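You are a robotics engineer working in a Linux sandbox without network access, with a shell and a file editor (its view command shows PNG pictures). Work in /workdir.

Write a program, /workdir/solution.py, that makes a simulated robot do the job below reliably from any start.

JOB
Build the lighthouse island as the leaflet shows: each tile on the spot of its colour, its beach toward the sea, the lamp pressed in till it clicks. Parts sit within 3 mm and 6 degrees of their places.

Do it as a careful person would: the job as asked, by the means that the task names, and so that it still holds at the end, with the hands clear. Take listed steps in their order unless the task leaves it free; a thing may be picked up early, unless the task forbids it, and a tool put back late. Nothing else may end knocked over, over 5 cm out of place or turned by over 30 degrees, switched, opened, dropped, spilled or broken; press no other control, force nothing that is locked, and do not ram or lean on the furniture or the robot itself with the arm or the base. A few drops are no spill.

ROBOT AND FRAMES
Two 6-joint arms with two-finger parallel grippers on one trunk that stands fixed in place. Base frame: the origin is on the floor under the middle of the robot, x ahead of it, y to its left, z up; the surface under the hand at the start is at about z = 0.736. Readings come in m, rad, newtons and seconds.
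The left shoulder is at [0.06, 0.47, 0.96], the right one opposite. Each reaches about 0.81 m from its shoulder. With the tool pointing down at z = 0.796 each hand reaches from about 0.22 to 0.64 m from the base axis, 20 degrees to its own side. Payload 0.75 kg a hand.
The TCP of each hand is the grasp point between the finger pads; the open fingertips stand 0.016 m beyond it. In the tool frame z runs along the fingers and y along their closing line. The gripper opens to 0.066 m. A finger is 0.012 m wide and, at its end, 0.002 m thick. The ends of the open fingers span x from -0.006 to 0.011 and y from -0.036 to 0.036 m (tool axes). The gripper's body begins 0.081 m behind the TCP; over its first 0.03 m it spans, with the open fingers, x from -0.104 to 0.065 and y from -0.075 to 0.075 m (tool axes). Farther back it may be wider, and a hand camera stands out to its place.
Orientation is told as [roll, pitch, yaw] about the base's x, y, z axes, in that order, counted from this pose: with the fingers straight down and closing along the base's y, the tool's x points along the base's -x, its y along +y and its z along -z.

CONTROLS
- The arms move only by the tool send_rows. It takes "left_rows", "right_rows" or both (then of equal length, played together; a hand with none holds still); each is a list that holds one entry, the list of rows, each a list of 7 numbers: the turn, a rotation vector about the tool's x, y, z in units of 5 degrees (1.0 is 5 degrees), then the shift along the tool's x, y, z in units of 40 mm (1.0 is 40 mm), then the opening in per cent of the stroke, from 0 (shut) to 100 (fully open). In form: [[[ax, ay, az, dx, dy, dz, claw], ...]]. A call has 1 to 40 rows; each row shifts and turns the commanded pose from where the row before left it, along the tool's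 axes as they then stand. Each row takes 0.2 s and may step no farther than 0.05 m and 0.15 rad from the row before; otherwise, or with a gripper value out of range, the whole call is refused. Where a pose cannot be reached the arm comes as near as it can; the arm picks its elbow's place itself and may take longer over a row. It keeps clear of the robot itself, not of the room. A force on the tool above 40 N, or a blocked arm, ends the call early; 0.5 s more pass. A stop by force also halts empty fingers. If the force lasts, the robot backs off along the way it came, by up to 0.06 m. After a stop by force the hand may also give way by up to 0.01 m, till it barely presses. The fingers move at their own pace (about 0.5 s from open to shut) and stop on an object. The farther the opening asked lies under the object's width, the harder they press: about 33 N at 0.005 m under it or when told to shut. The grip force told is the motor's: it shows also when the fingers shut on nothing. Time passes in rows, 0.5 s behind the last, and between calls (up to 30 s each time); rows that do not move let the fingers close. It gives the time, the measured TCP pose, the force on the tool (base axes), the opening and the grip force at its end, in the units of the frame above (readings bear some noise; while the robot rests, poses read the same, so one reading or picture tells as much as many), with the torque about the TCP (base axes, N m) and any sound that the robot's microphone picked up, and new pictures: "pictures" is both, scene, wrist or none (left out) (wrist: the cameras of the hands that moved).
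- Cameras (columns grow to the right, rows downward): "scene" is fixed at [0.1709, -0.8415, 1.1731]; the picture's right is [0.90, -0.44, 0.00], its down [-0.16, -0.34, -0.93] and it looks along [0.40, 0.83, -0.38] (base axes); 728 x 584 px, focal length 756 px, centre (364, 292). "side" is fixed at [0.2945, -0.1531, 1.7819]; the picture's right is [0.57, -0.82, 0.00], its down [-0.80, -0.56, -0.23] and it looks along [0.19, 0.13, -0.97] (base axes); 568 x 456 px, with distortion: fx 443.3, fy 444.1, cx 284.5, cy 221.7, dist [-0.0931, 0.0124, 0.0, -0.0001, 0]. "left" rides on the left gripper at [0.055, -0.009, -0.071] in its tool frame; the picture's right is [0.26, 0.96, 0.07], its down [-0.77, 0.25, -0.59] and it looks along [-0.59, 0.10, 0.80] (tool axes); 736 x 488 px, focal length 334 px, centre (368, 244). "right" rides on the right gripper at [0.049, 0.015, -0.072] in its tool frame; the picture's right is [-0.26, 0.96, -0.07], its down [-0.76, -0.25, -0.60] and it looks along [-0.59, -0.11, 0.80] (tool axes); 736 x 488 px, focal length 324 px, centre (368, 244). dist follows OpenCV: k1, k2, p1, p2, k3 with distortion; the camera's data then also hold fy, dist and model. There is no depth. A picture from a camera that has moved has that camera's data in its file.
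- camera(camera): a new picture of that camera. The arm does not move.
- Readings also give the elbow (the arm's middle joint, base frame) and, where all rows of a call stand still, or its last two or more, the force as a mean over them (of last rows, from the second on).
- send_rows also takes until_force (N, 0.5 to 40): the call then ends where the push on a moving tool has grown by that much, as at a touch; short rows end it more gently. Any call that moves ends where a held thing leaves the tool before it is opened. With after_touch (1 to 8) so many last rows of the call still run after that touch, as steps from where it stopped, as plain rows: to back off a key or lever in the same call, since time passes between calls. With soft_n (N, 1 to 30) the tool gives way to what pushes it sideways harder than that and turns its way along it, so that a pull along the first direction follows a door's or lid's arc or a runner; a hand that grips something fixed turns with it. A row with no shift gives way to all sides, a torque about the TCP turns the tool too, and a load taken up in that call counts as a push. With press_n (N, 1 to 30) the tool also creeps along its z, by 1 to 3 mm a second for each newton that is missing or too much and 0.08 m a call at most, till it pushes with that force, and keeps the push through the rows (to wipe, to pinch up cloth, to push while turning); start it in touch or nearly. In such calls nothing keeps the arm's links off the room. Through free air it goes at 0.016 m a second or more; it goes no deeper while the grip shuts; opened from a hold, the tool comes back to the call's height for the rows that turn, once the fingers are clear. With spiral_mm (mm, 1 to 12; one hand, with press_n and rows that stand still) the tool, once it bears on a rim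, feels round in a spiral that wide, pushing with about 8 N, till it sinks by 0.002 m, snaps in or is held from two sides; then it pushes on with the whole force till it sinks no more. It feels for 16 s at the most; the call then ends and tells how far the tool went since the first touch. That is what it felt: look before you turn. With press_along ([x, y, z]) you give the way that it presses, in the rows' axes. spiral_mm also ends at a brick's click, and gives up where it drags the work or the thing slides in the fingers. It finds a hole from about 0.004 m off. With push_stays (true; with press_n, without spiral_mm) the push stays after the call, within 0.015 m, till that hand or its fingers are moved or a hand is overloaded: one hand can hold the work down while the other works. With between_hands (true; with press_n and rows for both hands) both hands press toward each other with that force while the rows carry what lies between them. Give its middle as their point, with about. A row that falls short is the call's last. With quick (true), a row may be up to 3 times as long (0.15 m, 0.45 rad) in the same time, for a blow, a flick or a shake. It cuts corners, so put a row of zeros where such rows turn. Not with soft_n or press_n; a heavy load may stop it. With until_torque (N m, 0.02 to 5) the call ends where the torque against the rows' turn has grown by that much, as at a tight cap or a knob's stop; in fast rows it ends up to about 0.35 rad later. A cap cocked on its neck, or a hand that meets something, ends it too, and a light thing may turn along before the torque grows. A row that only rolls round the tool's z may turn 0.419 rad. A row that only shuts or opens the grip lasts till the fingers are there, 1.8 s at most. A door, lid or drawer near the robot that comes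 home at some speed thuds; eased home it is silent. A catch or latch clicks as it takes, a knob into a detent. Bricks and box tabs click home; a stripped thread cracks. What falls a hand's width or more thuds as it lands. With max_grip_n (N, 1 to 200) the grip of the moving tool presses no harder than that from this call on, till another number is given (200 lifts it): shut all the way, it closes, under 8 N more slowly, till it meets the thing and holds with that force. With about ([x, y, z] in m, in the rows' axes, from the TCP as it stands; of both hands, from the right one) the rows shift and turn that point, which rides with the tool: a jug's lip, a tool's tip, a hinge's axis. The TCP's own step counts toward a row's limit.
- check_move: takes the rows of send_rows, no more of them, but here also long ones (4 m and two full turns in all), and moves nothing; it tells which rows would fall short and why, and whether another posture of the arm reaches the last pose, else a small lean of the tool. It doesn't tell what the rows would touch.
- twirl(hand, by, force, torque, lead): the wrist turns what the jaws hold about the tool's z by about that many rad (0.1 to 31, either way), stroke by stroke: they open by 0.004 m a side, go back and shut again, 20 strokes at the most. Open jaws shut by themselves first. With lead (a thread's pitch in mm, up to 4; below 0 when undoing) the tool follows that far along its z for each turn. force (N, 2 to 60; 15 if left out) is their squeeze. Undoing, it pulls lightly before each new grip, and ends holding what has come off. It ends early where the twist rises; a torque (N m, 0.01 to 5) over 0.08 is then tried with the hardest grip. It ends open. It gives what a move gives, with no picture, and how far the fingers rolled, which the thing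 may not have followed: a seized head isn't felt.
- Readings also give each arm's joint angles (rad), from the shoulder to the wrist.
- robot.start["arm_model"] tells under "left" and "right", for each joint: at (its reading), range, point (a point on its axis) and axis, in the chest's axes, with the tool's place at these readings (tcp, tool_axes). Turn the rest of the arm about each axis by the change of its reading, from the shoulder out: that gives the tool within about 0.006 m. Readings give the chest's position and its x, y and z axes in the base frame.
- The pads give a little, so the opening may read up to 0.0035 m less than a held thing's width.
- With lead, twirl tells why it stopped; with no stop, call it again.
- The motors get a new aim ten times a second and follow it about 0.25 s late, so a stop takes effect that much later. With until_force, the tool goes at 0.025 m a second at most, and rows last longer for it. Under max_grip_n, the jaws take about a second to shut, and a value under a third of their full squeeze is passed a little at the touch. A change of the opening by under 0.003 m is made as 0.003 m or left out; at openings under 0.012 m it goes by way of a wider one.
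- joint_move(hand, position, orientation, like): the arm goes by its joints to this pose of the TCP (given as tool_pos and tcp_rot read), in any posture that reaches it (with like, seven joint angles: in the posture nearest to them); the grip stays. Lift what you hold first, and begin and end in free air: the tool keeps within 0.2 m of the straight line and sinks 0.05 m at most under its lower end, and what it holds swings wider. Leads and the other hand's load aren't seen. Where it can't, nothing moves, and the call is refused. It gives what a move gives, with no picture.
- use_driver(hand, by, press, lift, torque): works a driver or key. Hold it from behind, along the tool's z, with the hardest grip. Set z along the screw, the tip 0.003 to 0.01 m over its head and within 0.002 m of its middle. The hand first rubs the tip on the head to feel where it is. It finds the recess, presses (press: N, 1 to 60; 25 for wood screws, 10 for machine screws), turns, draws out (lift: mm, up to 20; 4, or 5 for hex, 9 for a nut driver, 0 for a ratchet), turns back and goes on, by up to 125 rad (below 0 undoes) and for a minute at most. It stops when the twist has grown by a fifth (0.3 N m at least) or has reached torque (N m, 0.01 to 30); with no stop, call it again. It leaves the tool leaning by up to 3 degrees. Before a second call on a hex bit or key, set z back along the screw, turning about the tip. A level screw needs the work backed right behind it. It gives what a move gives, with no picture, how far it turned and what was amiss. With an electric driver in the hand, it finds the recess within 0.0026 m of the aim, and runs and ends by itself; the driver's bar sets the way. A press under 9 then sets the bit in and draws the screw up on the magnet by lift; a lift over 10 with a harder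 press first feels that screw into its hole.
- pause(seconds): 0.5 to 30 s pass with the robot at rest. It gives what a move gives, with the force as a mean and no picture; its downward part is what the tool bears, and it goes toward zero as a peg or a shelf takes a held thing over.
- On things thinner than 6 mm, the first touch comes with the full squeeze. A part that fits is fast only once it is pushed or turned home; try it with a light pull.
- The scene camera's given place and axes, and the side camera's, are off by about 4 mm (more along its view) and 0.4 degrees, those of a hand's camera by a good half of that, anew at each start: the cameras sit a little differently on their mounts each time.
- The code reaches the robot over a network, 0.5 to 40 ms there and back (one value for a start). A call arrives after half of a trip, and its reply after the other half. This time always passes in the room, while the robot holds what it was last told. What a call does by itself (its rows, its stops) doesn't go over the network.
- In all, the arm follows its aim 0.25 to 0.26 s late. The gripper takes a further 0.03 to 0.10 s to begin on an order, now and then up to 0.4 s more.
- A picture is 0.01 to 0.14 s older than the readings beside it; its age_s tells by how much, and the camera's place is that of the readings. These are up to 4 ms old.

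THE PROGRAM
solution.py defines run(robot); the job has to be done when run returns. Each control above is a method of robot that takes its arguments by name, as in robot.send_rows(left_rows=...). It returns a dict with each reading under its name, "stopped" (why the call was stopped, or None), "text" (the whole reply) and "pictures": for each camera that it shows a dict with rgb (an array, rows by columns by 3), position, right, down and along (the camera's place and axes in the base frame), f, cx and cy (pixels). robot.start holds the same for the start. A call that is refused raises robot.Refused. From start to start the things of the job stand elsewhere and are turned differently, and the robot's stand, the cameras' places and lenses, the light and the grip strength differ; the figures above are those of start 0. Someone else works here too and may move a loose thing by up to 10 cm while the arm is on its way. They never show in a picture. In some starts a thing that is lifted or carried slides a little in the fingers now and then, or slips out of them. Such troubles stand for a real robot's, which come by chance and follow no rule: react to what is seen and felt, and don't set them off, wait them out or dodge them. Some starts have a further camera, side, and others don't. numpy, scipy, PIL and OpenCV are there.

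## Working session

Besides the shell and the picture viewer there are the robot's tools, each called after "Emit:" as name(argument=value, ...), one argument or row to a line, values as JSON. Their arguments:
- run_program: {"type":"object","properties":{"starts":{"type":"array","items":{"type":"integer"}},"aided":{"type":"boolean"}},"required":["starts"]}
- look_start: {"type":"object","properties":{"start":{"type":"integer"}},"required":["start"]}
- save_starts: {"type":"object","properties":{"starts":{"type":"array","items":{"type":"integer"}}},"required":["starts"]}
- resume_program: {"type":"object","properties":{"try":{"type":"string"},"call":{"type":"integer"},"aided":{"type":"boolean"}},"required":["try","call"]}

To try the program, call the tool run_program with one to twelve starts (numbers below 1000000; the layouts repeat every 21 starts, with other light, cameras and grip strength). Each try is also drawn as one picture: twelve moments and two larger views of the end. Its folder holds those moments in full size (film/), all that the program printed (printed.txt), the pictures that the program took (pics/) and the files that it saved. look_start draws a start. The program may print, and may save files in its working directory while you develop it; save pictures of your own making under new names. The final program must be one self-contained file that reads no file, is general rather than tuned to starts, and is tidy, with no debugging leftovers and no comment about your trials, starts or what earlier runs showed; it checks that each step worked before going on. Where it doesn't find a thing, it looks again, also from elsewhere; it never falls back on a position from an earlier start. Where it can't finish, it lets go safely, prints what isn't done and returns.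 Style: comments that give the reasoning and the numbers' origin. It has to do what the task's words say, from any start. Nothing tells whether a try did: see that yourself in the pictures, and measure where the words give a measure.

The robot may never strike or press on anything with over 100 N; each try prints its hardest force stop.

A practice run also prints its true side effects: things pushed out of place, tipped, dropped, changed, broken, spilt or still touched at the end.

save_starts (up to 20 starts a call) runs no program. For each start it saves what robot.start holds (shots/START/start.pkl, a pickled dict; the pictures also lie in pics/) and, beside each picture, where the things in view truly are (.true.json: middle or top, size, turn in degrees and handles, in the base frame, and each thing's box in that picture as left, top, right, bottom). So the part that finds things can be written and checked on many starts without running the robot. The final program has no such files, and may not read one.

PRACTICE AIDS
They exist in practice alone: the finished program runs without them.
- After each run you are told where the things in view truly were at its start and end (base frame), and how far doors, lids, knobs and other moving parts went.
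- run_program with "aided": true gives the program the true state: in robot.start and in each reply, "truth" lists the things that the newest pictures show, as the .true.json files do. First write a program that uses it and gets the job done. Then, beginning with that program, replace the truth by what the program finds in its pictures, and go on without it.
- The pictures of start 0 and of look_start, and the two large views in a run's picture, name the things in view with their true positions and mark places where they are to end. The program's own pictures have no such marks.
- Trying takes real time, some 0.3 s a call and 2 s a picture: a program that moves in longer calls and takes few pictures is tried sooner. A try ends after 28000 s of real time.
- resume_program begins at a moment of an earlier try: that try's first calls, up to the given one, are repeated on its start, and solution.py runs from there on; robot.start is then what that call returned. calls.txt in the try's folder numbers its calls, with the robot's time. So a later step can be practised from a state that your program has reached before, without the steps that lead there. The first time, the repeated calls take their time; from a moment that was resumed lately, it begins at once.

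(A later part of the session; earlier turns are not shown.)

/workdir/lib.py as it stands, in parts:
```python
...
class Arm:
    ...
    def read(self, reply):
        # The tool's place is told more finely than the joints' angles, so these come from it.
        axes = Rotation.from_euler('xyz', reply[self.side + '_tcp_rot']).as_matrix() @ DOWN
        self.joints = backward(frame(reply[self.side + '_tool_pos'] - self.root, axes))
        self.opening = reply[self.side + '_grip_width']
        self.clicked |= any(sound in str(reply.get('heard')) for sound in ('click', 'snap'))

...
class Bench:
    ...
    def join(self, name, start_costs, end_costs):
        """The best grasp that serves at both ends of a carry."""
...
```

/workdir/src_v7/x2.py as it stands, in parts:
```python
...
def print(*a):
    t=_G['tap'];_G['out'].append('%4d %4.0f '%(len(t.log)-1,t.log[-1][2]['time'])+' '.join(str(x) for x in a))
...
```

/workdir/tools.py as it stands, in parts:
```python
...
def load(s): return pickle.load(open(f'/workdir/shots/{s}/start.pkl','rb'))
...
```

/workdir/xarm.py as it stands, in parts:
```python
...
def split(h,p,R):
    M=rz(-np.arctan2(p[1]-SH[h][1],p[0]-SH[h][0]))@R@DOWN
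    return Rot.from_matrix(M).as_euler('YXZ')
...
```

View /workdir/ends021.png

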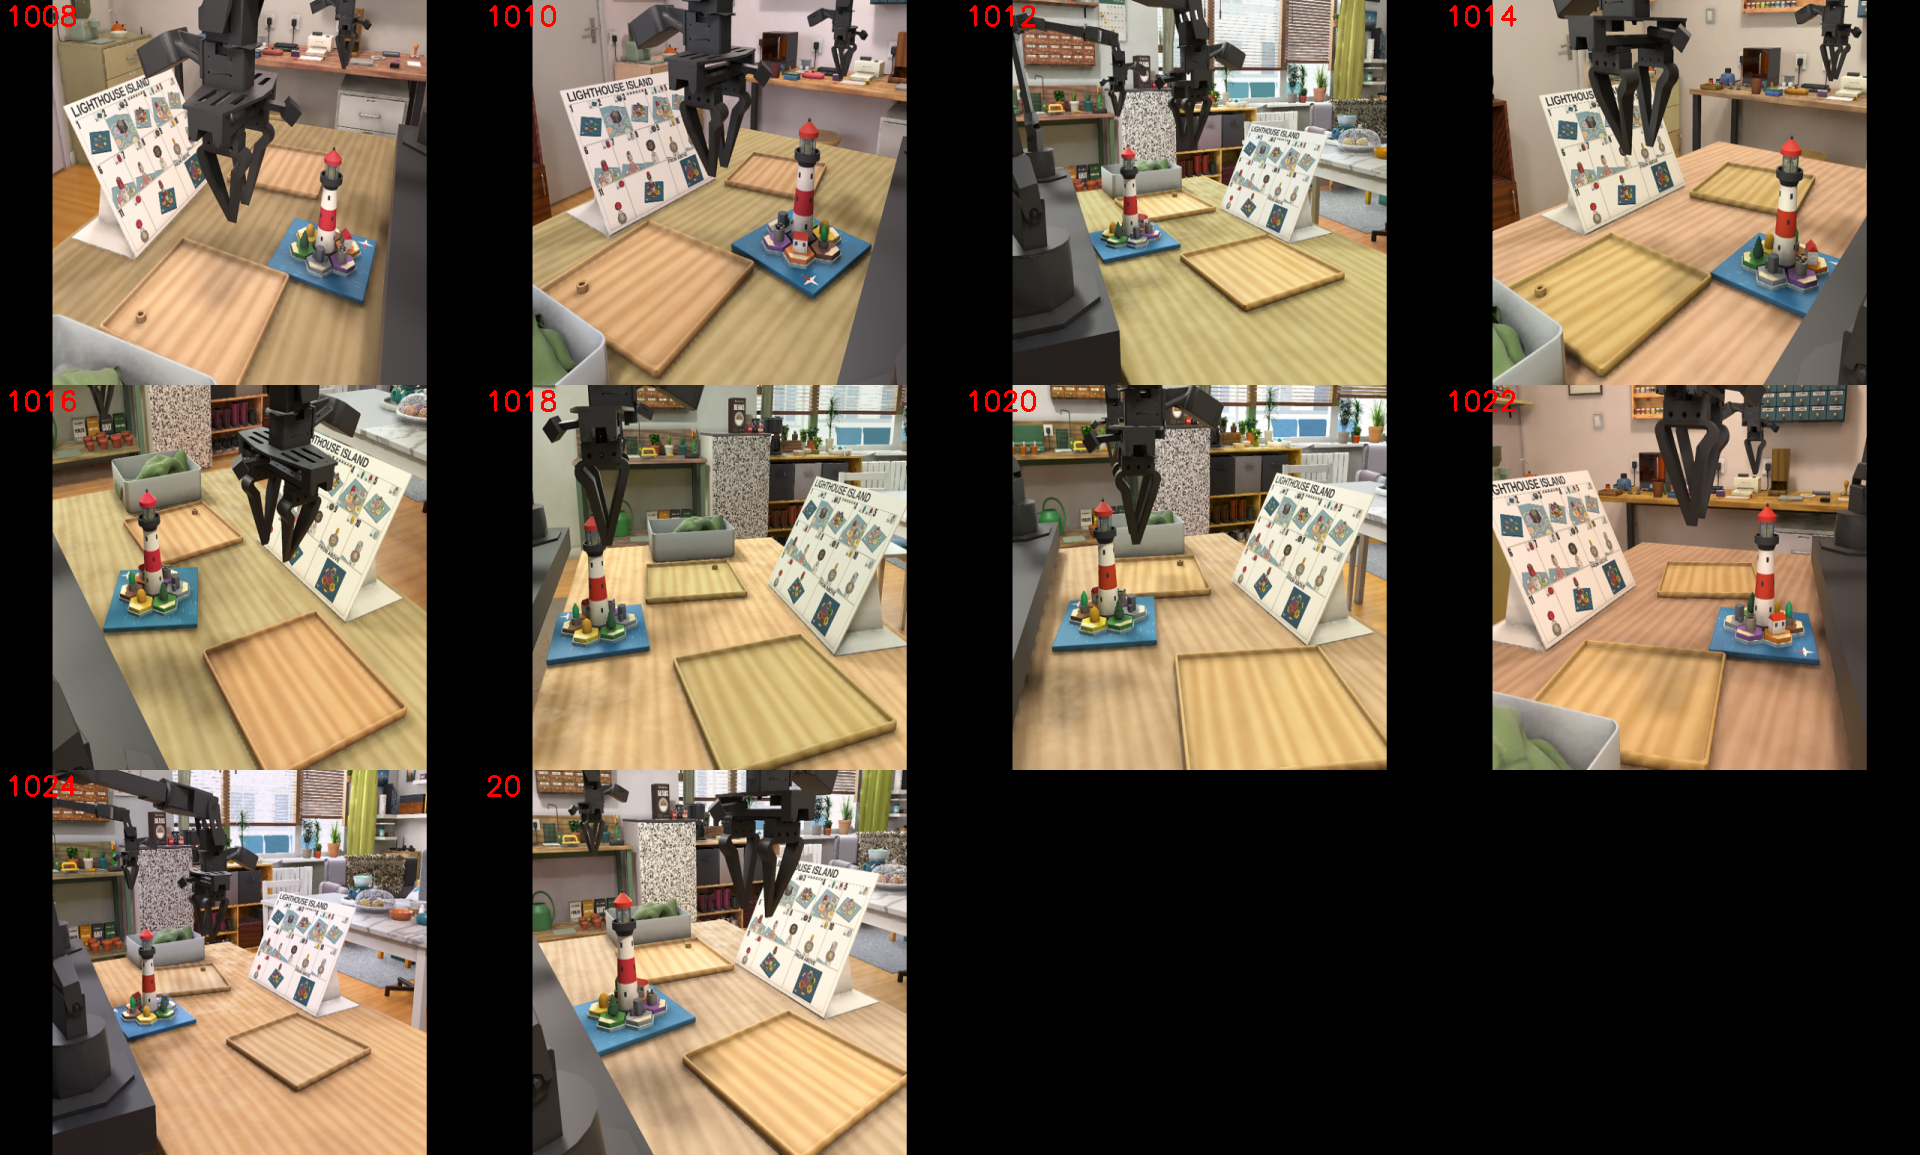

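```bash
cd /workdir && export OMP_NUM_THREADS=1; cat > chk021.py <<'E'
import numpy as np
# true end states as reported: board rock harbour field forest crag heath garden cottage (x y z yaw), beacon wide red slim gallery lantern roof (x y z)
R={20:"319 37 751 -175;319 37 766 5;314 96 768 -175;266 63 774 -115;271 4 781 -56;324 -21 775 5;372 12 774 64;367 71 767 125;364 69 785 125;315 92 790;319 37 797;319 37 843;320 37 885;320 38 912;320 38 932;320 38 960",
1008:"307 6 745 -3;307 6 758 -123;304 -47 760 -3;351 -23 766 57;354 29 772 117;310 58 766 177;263 34 766 -123;260 -18 759 -63;264 -17 776 -63;304 -43 779;307 6 786;307 7 827;308 6 865;308 6 889;308 6 907;308 5 932",
1010:"337 18 753 -108;337 18 768 11;280 36 770 -108;292 -23 777 -50;350 -42 784 12;395 -2 777 72;383 58 777 132;325 77 769 -168;325 72 788 12;284 34 792;338 18 800;338 18 847;338 17 890;338 17 918;338 18 939;338 18 968",
1012:"319 33 743 -173;319 33 758 127;311 91 760 -173;265 55 766 -113;273 -2 773 -53;326 -24 767 8;372 11 766 66;365 68 759 127;362 65 777 128;312 87 781;319 33 789;319 33 833;319 33 875;319 33 901;318 33 921;318 33 949",
1014:"301 29 751 -2;301 29 765 -62;299 -26 767 -2;347 0 772 58;350 55 779 118;303 84 773 178;254 58 772 -122;252 3 766 -62;255 4 783 118;299 -22 787;301 29 794;301 29 837;301 29 876;301 29 901;301 29 920;301 29 946",
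1016:"350 22 742 -118;350 22 756 -119;302 48 758 -118;304 -7 764 -58;351 -32 770 2;398 -4 764 62;396 50 764 122;348 76 757 -178;348 73 774 2;305 46 778;350 22 785;350 22 827;350 22 866;350 22 890;350 21 909;350 21 935",
1018:"299 26 748 -89;300 26 762 -29;244 24 764 -89;273 -24 770 -29;329 -22 776 31;355 27 770 92;326 74 770 152;271 73 763 -149;273 69 780 31;249 24 784;300 26 791;300 27 835;300 27 874;300 27 900;300 27 919;300 27 946",
1020:"331 -10 760 -96;331 -10 775 -36;273 -4 776 -96;297 -58 783 -36;355 -64 789 24;389 -17 783 84;366 37 783 144;308 44 775 -156;309 40 794 24;277 -4 798;332 -9 805;332 -9 851;332 -9 892;331 -9 919;331 -9 939;331 -10 967",
1022:"305 -80 752 -87;305 -80 767 33;248 -83 769 -87;279 -132 775 -27;336 -129 781 33;362 -78 775 93;331 -30 775 153;274 -32 768 -147;276 -35 786 33;252 -82 790;305 -80 797;305 -80 841;305 -80 882;305 -80 908;306 -80 928;306 -81 955",
1024:"304 -38 757 -83;305 -38 771 97;249 -45 773 -83;283 -89 779 -23;338 -83 785 37;359 -32 779 97;326 12 779 157;271 6 772 -143;273 3 789 -143;253 -44 793;305 -38 800;305 -38 843;305 -38 882;305 -37 908;305 -37 927;305 -38 953"}
w=lambda a,p:abs((a+p/2)%p-p/2);Z=[]
for s,t in R.items():
    P=[np.array(x.split(),float) for x in t.split(';')];b=P[0]
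    k=np.mean([np.hypot(*(p-b)[:2]) for p in P[2:8]])/56.35
    out=lambda i:np.array([np.sin(np.radians(b[3]+60*i)),-np.cos(np.radians(b[3]+60*i))])
    want=[0*out(0)]+[56.35*k*out(i) for i in range(6)]+[52.35*k*out(5),52.35*k*out(0)]+[0*out(0)]*6
    xy=[np.hypot(*(p[:2]-b[:2]-q)) for p,q in zip(P[1:],want)]
    ang=[w(P[1][3]-b[3],60)]+[w(P[2+i][3]-b[3]-60*i,360) for i in range(6)]+[w(P[8][3]-b[3]-300,180)]
    Z.append([(p[2]-b[2])/k for p in P[1:]]);print(s,'scale %.3f worst xy %.1f mm, worst turn %.0f deg'%(k,max(xy),max(ang)))
Z=np.array(Z);print('heights (nominal)',np.median(Z,0).round(1));print('worst height spread',abs(Z-np.median(Z,0)).max().round(1))
E
python chk021.py
python - <<'E'
import glob,json,os,numpy as np
for s in(1010,1016,1020):
    d='runs/021_start%d/'%s
    L=[l.split() for l in open(d+'calls.txt')]
    j=[(int(l[0]),l[1]) for l in L if l[3]=='joint_move'][2:]
    print(s,j,len(L),sorted(os.listdir(d+'pics'))[-1])
print(open('runs/021_start1020/pics/005_right.json').read()[:500])
E
```

```text
20 scale 1.042 worst xy 1.4 mm, worst turn 1 deg
1008 scale 0.932 worst xy 1.4 mm, worst turn 0 deg
1010 scale 1.078 worst xy 1.6 mm, worst turn 2 deg
1012 scale 1.027 worst xy 1.1 mm, worst turn 1 deg
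1014 scale 0.978 worst xy 1.3 mm, worst turn 0 deg
1016 scale 0.963 worst xy 1.0 mm, worst turn 1 deg
1018 scale 0.987 worst xy 2.0 mm, worst turn 1 deg
1020 scale 1.041 worst xy 1.4 mm, worst turn 0 deg
1022 scale 1.017 worst xy 1.4 mm, worst turn 0 deg
1024 scale 0.982 worst xy 1.4 mm, worst turn 0 deg
heights (nominal) [ 14.4  16.3  22.3  28.7  22.5  22.3  15.3  32.7  36.7  44.   87.8 127.8
 153.8 173.2 200.1]
worst height spread 1.2
1010 [(169, '388.8'), (170, '389.5')] 465 511_right.png
1016 [(302, '633.0'), (303, '633.8')] 517 565_right.png
1020 [(56, '176.2'), (57, '176.9')] 461 506_right.png
{"position": [0.3416, -0.1078, 1.0597], "right": [0.3323, 0.9377, 0.1012], "down": [0.699, -0.317, 0.641], "along": [0.6331, -0.1422, -0.7608], "f": 355.6, "cx": 368.0, "cy": 244.0, "age_s": 0.05}
```

```bash
cd /workdir && python - <<'E'
import glob,json,os,numpy as np,cv2
# list pictures near each setback with camera places
for s,lo,hi in((1020,60,84),(1010,180,206),(1016,325,350)):
    print(s,[(os.path.basename(f)[:5],np.round(json.load(open(f))['position'],2).tolist()) for f in sorted(glob.glob('runs/021_start%d/pics/*.json'%s)) if lo<=int(os.path.basename(f)[:3])<=hi])
for s,a,b in((1020,48,60),(1010,158,172),(1016,292,305)):
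    print(s,' | '.join(l.strip().replace(' s send_rows','') for l in open('runs/021_start%d/calls.txt'%s).readlines()[a:b]))
E
```

```text
1020 [('060_l', [0.48, 0.37, 0.99]), ('062_l', [0.32, 0.23, 0.99]), ('067_r', [0.44, -0.09, 0.88]), ('078_r', [0.42, -0.03, 0.98]), ('080_r', [0.43, -0.12, 0.99]), ('083_r', [0.47, -0.2, 0.99])]
1010 [('184_l', [0.3, 0.01, 0.88]), ('187_l', [0.61, 0.28, 0.86]), ('189_l', [0.61, 0.28, 0.82]), ('203_l', [0.46, 0.09, 0.98]), ('205_l', [0.46, 0.21, 0.99])]
1016 [('327_l', [0.34, 0.14, 0.89]), ('331_r', [0.52, -0.36, 0.87]), ('333_r', [0.52, -0.36, 0.83]), ('346_r', [0.48, -0.3, 0.97]), ('348_r', [0.48, -0.42, 0.97]), ('350_r', [0.45, -0.57, 0.98])]
1020 49 164.3 | 50 168.9 | 51 169.6 | 52 171.1 | 53 172.0 | 54 173.5 | 55 175.4 | 56 176.2 s joint_move | 57 176.9 s joint_move | 58 183.7 | 59 185.2 | 60 185.9
1010 159 372.4 | 160 373.1 | 161 374.3 | 162 375.8 | 163 377.7 | 164 382.9 | 165 384.0 | 166 384.9 | 167 386.2 | 168 388.1 | 169 388.8 s joint_move | 170 389.5 s joint_move | 171 396.4 | 172 397.9
1016 293 620.2 | 294 621.0 | 295 622.8 | 296 624.7 | 297 626.8 | 298 627.9 | 299 628.9 | 300 630.4 | 301 632.3 | 302 633.0 s joint_move | 303 633.8 s joint_move | 304 636.4 | 305 638.1
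```

```bash
cd /workdir && python - <<'E'
import glob,json,os,numpy as np,cv2
def g(s,n):
    f=glob.glob('runs/021_start%d/pics/%03d_*.png'%(s,n))[0] if isinstance(n,int) else 'runs/021_start%d/film/%s'%(s,n)
    im=cv2.resize(cv2.imread(f),(552,366),interpolation=cv2.INTER_AREA);cv2.putText(im,'%d %s'%(s,n),(5,25),0,0.8,(0,0,255),2);return im
cv2.imwrite('setb021.png',np.vstack([np.hstack([g(1020,'03_105s.png'),g(1020,'04_172s.png'),g(1020,67)]),np.hstack([g(1010,187),g(1010,205),g(1010,207) if glob.glob('runs/021_start1010/pics/207*') else g(1010,208)]),np.hstack([g(1016,331),g(1016,346),g(1016,350)])]))
E
```

```text
(no output)
```

View /workdir/setb021.png

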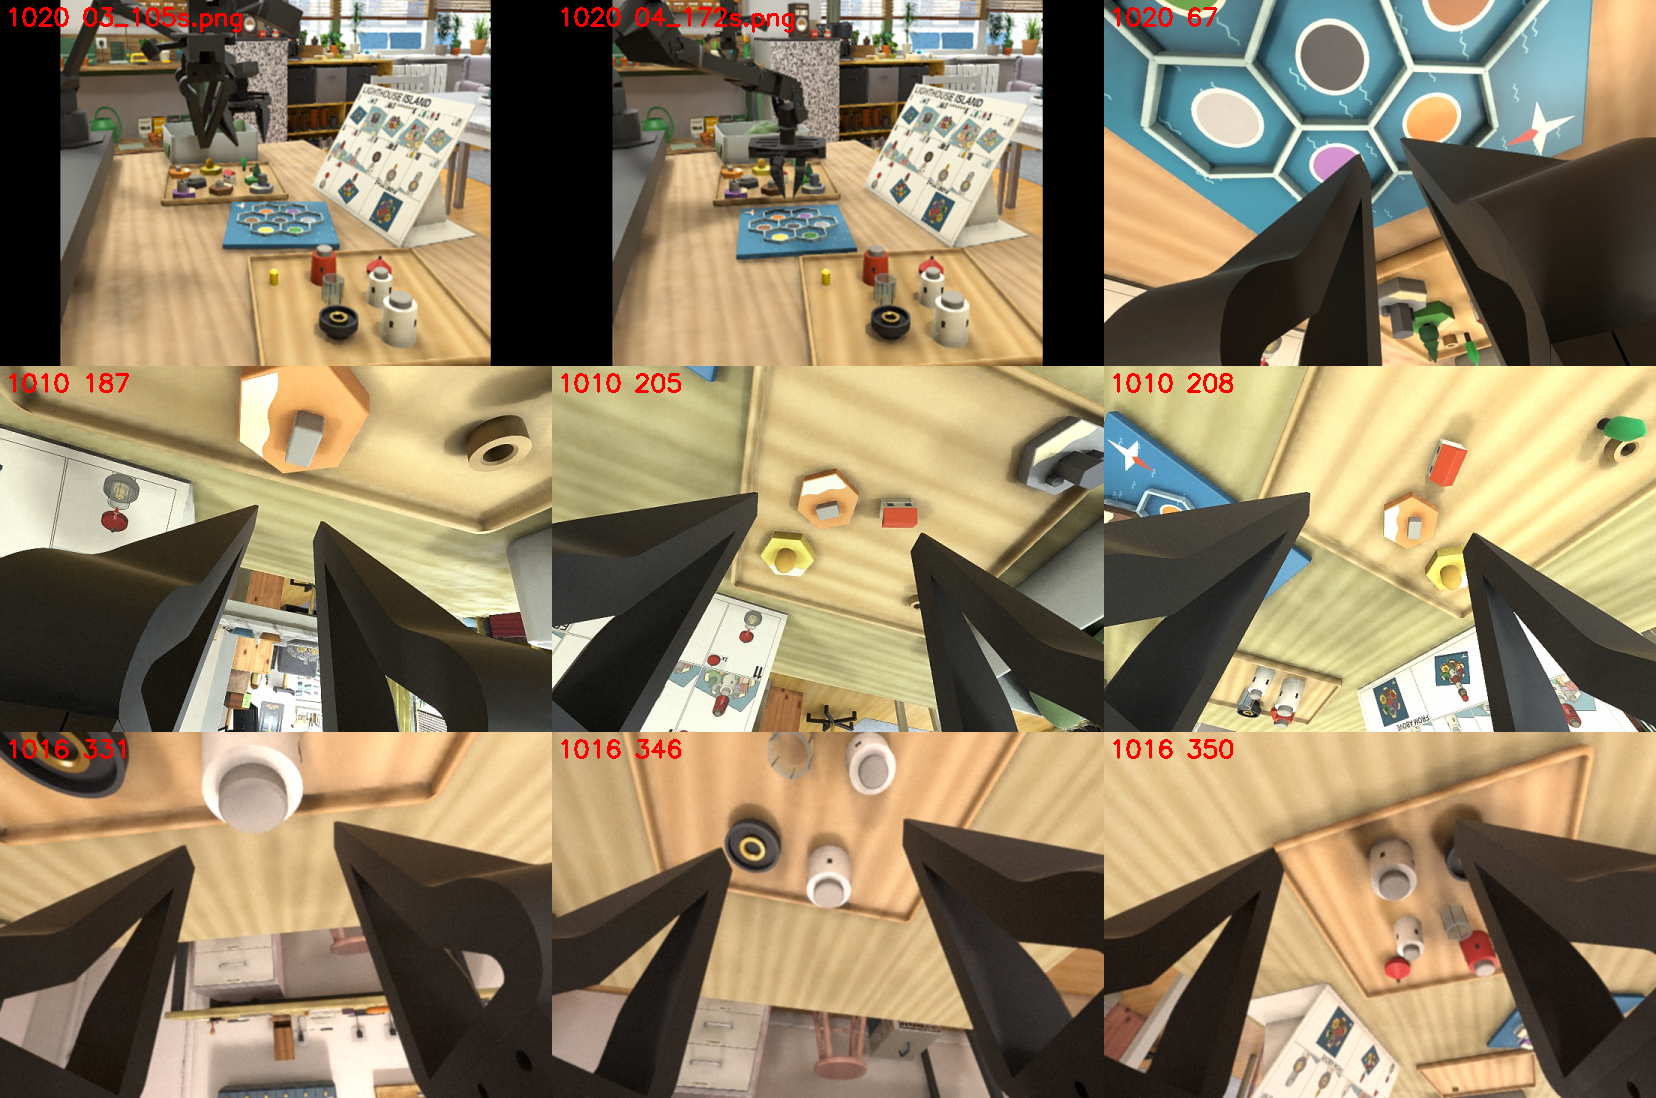

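```bash
cd /workdir && md5sum solution.py runs/021_*/solution.py | cut -c1-32 | sort | uniq -c; grep -n -E "^(import|from) " solution.py; cp -r src src_final
```

```text
     11 bccb4b0c7526183fe5650796d67173e5
13:from collections import namedtuple
14:from contextlib import suppress
15:from copy import copy
16:from functools import cached_property
17:from itertools import product
19:import cv2
20:import numpy as np
21:from numpy.linalg import inv, norm
22:from scipy.optimize import least_squares, linear_sum_assignment
23:from scipy.spatial.transform import Rotation
```

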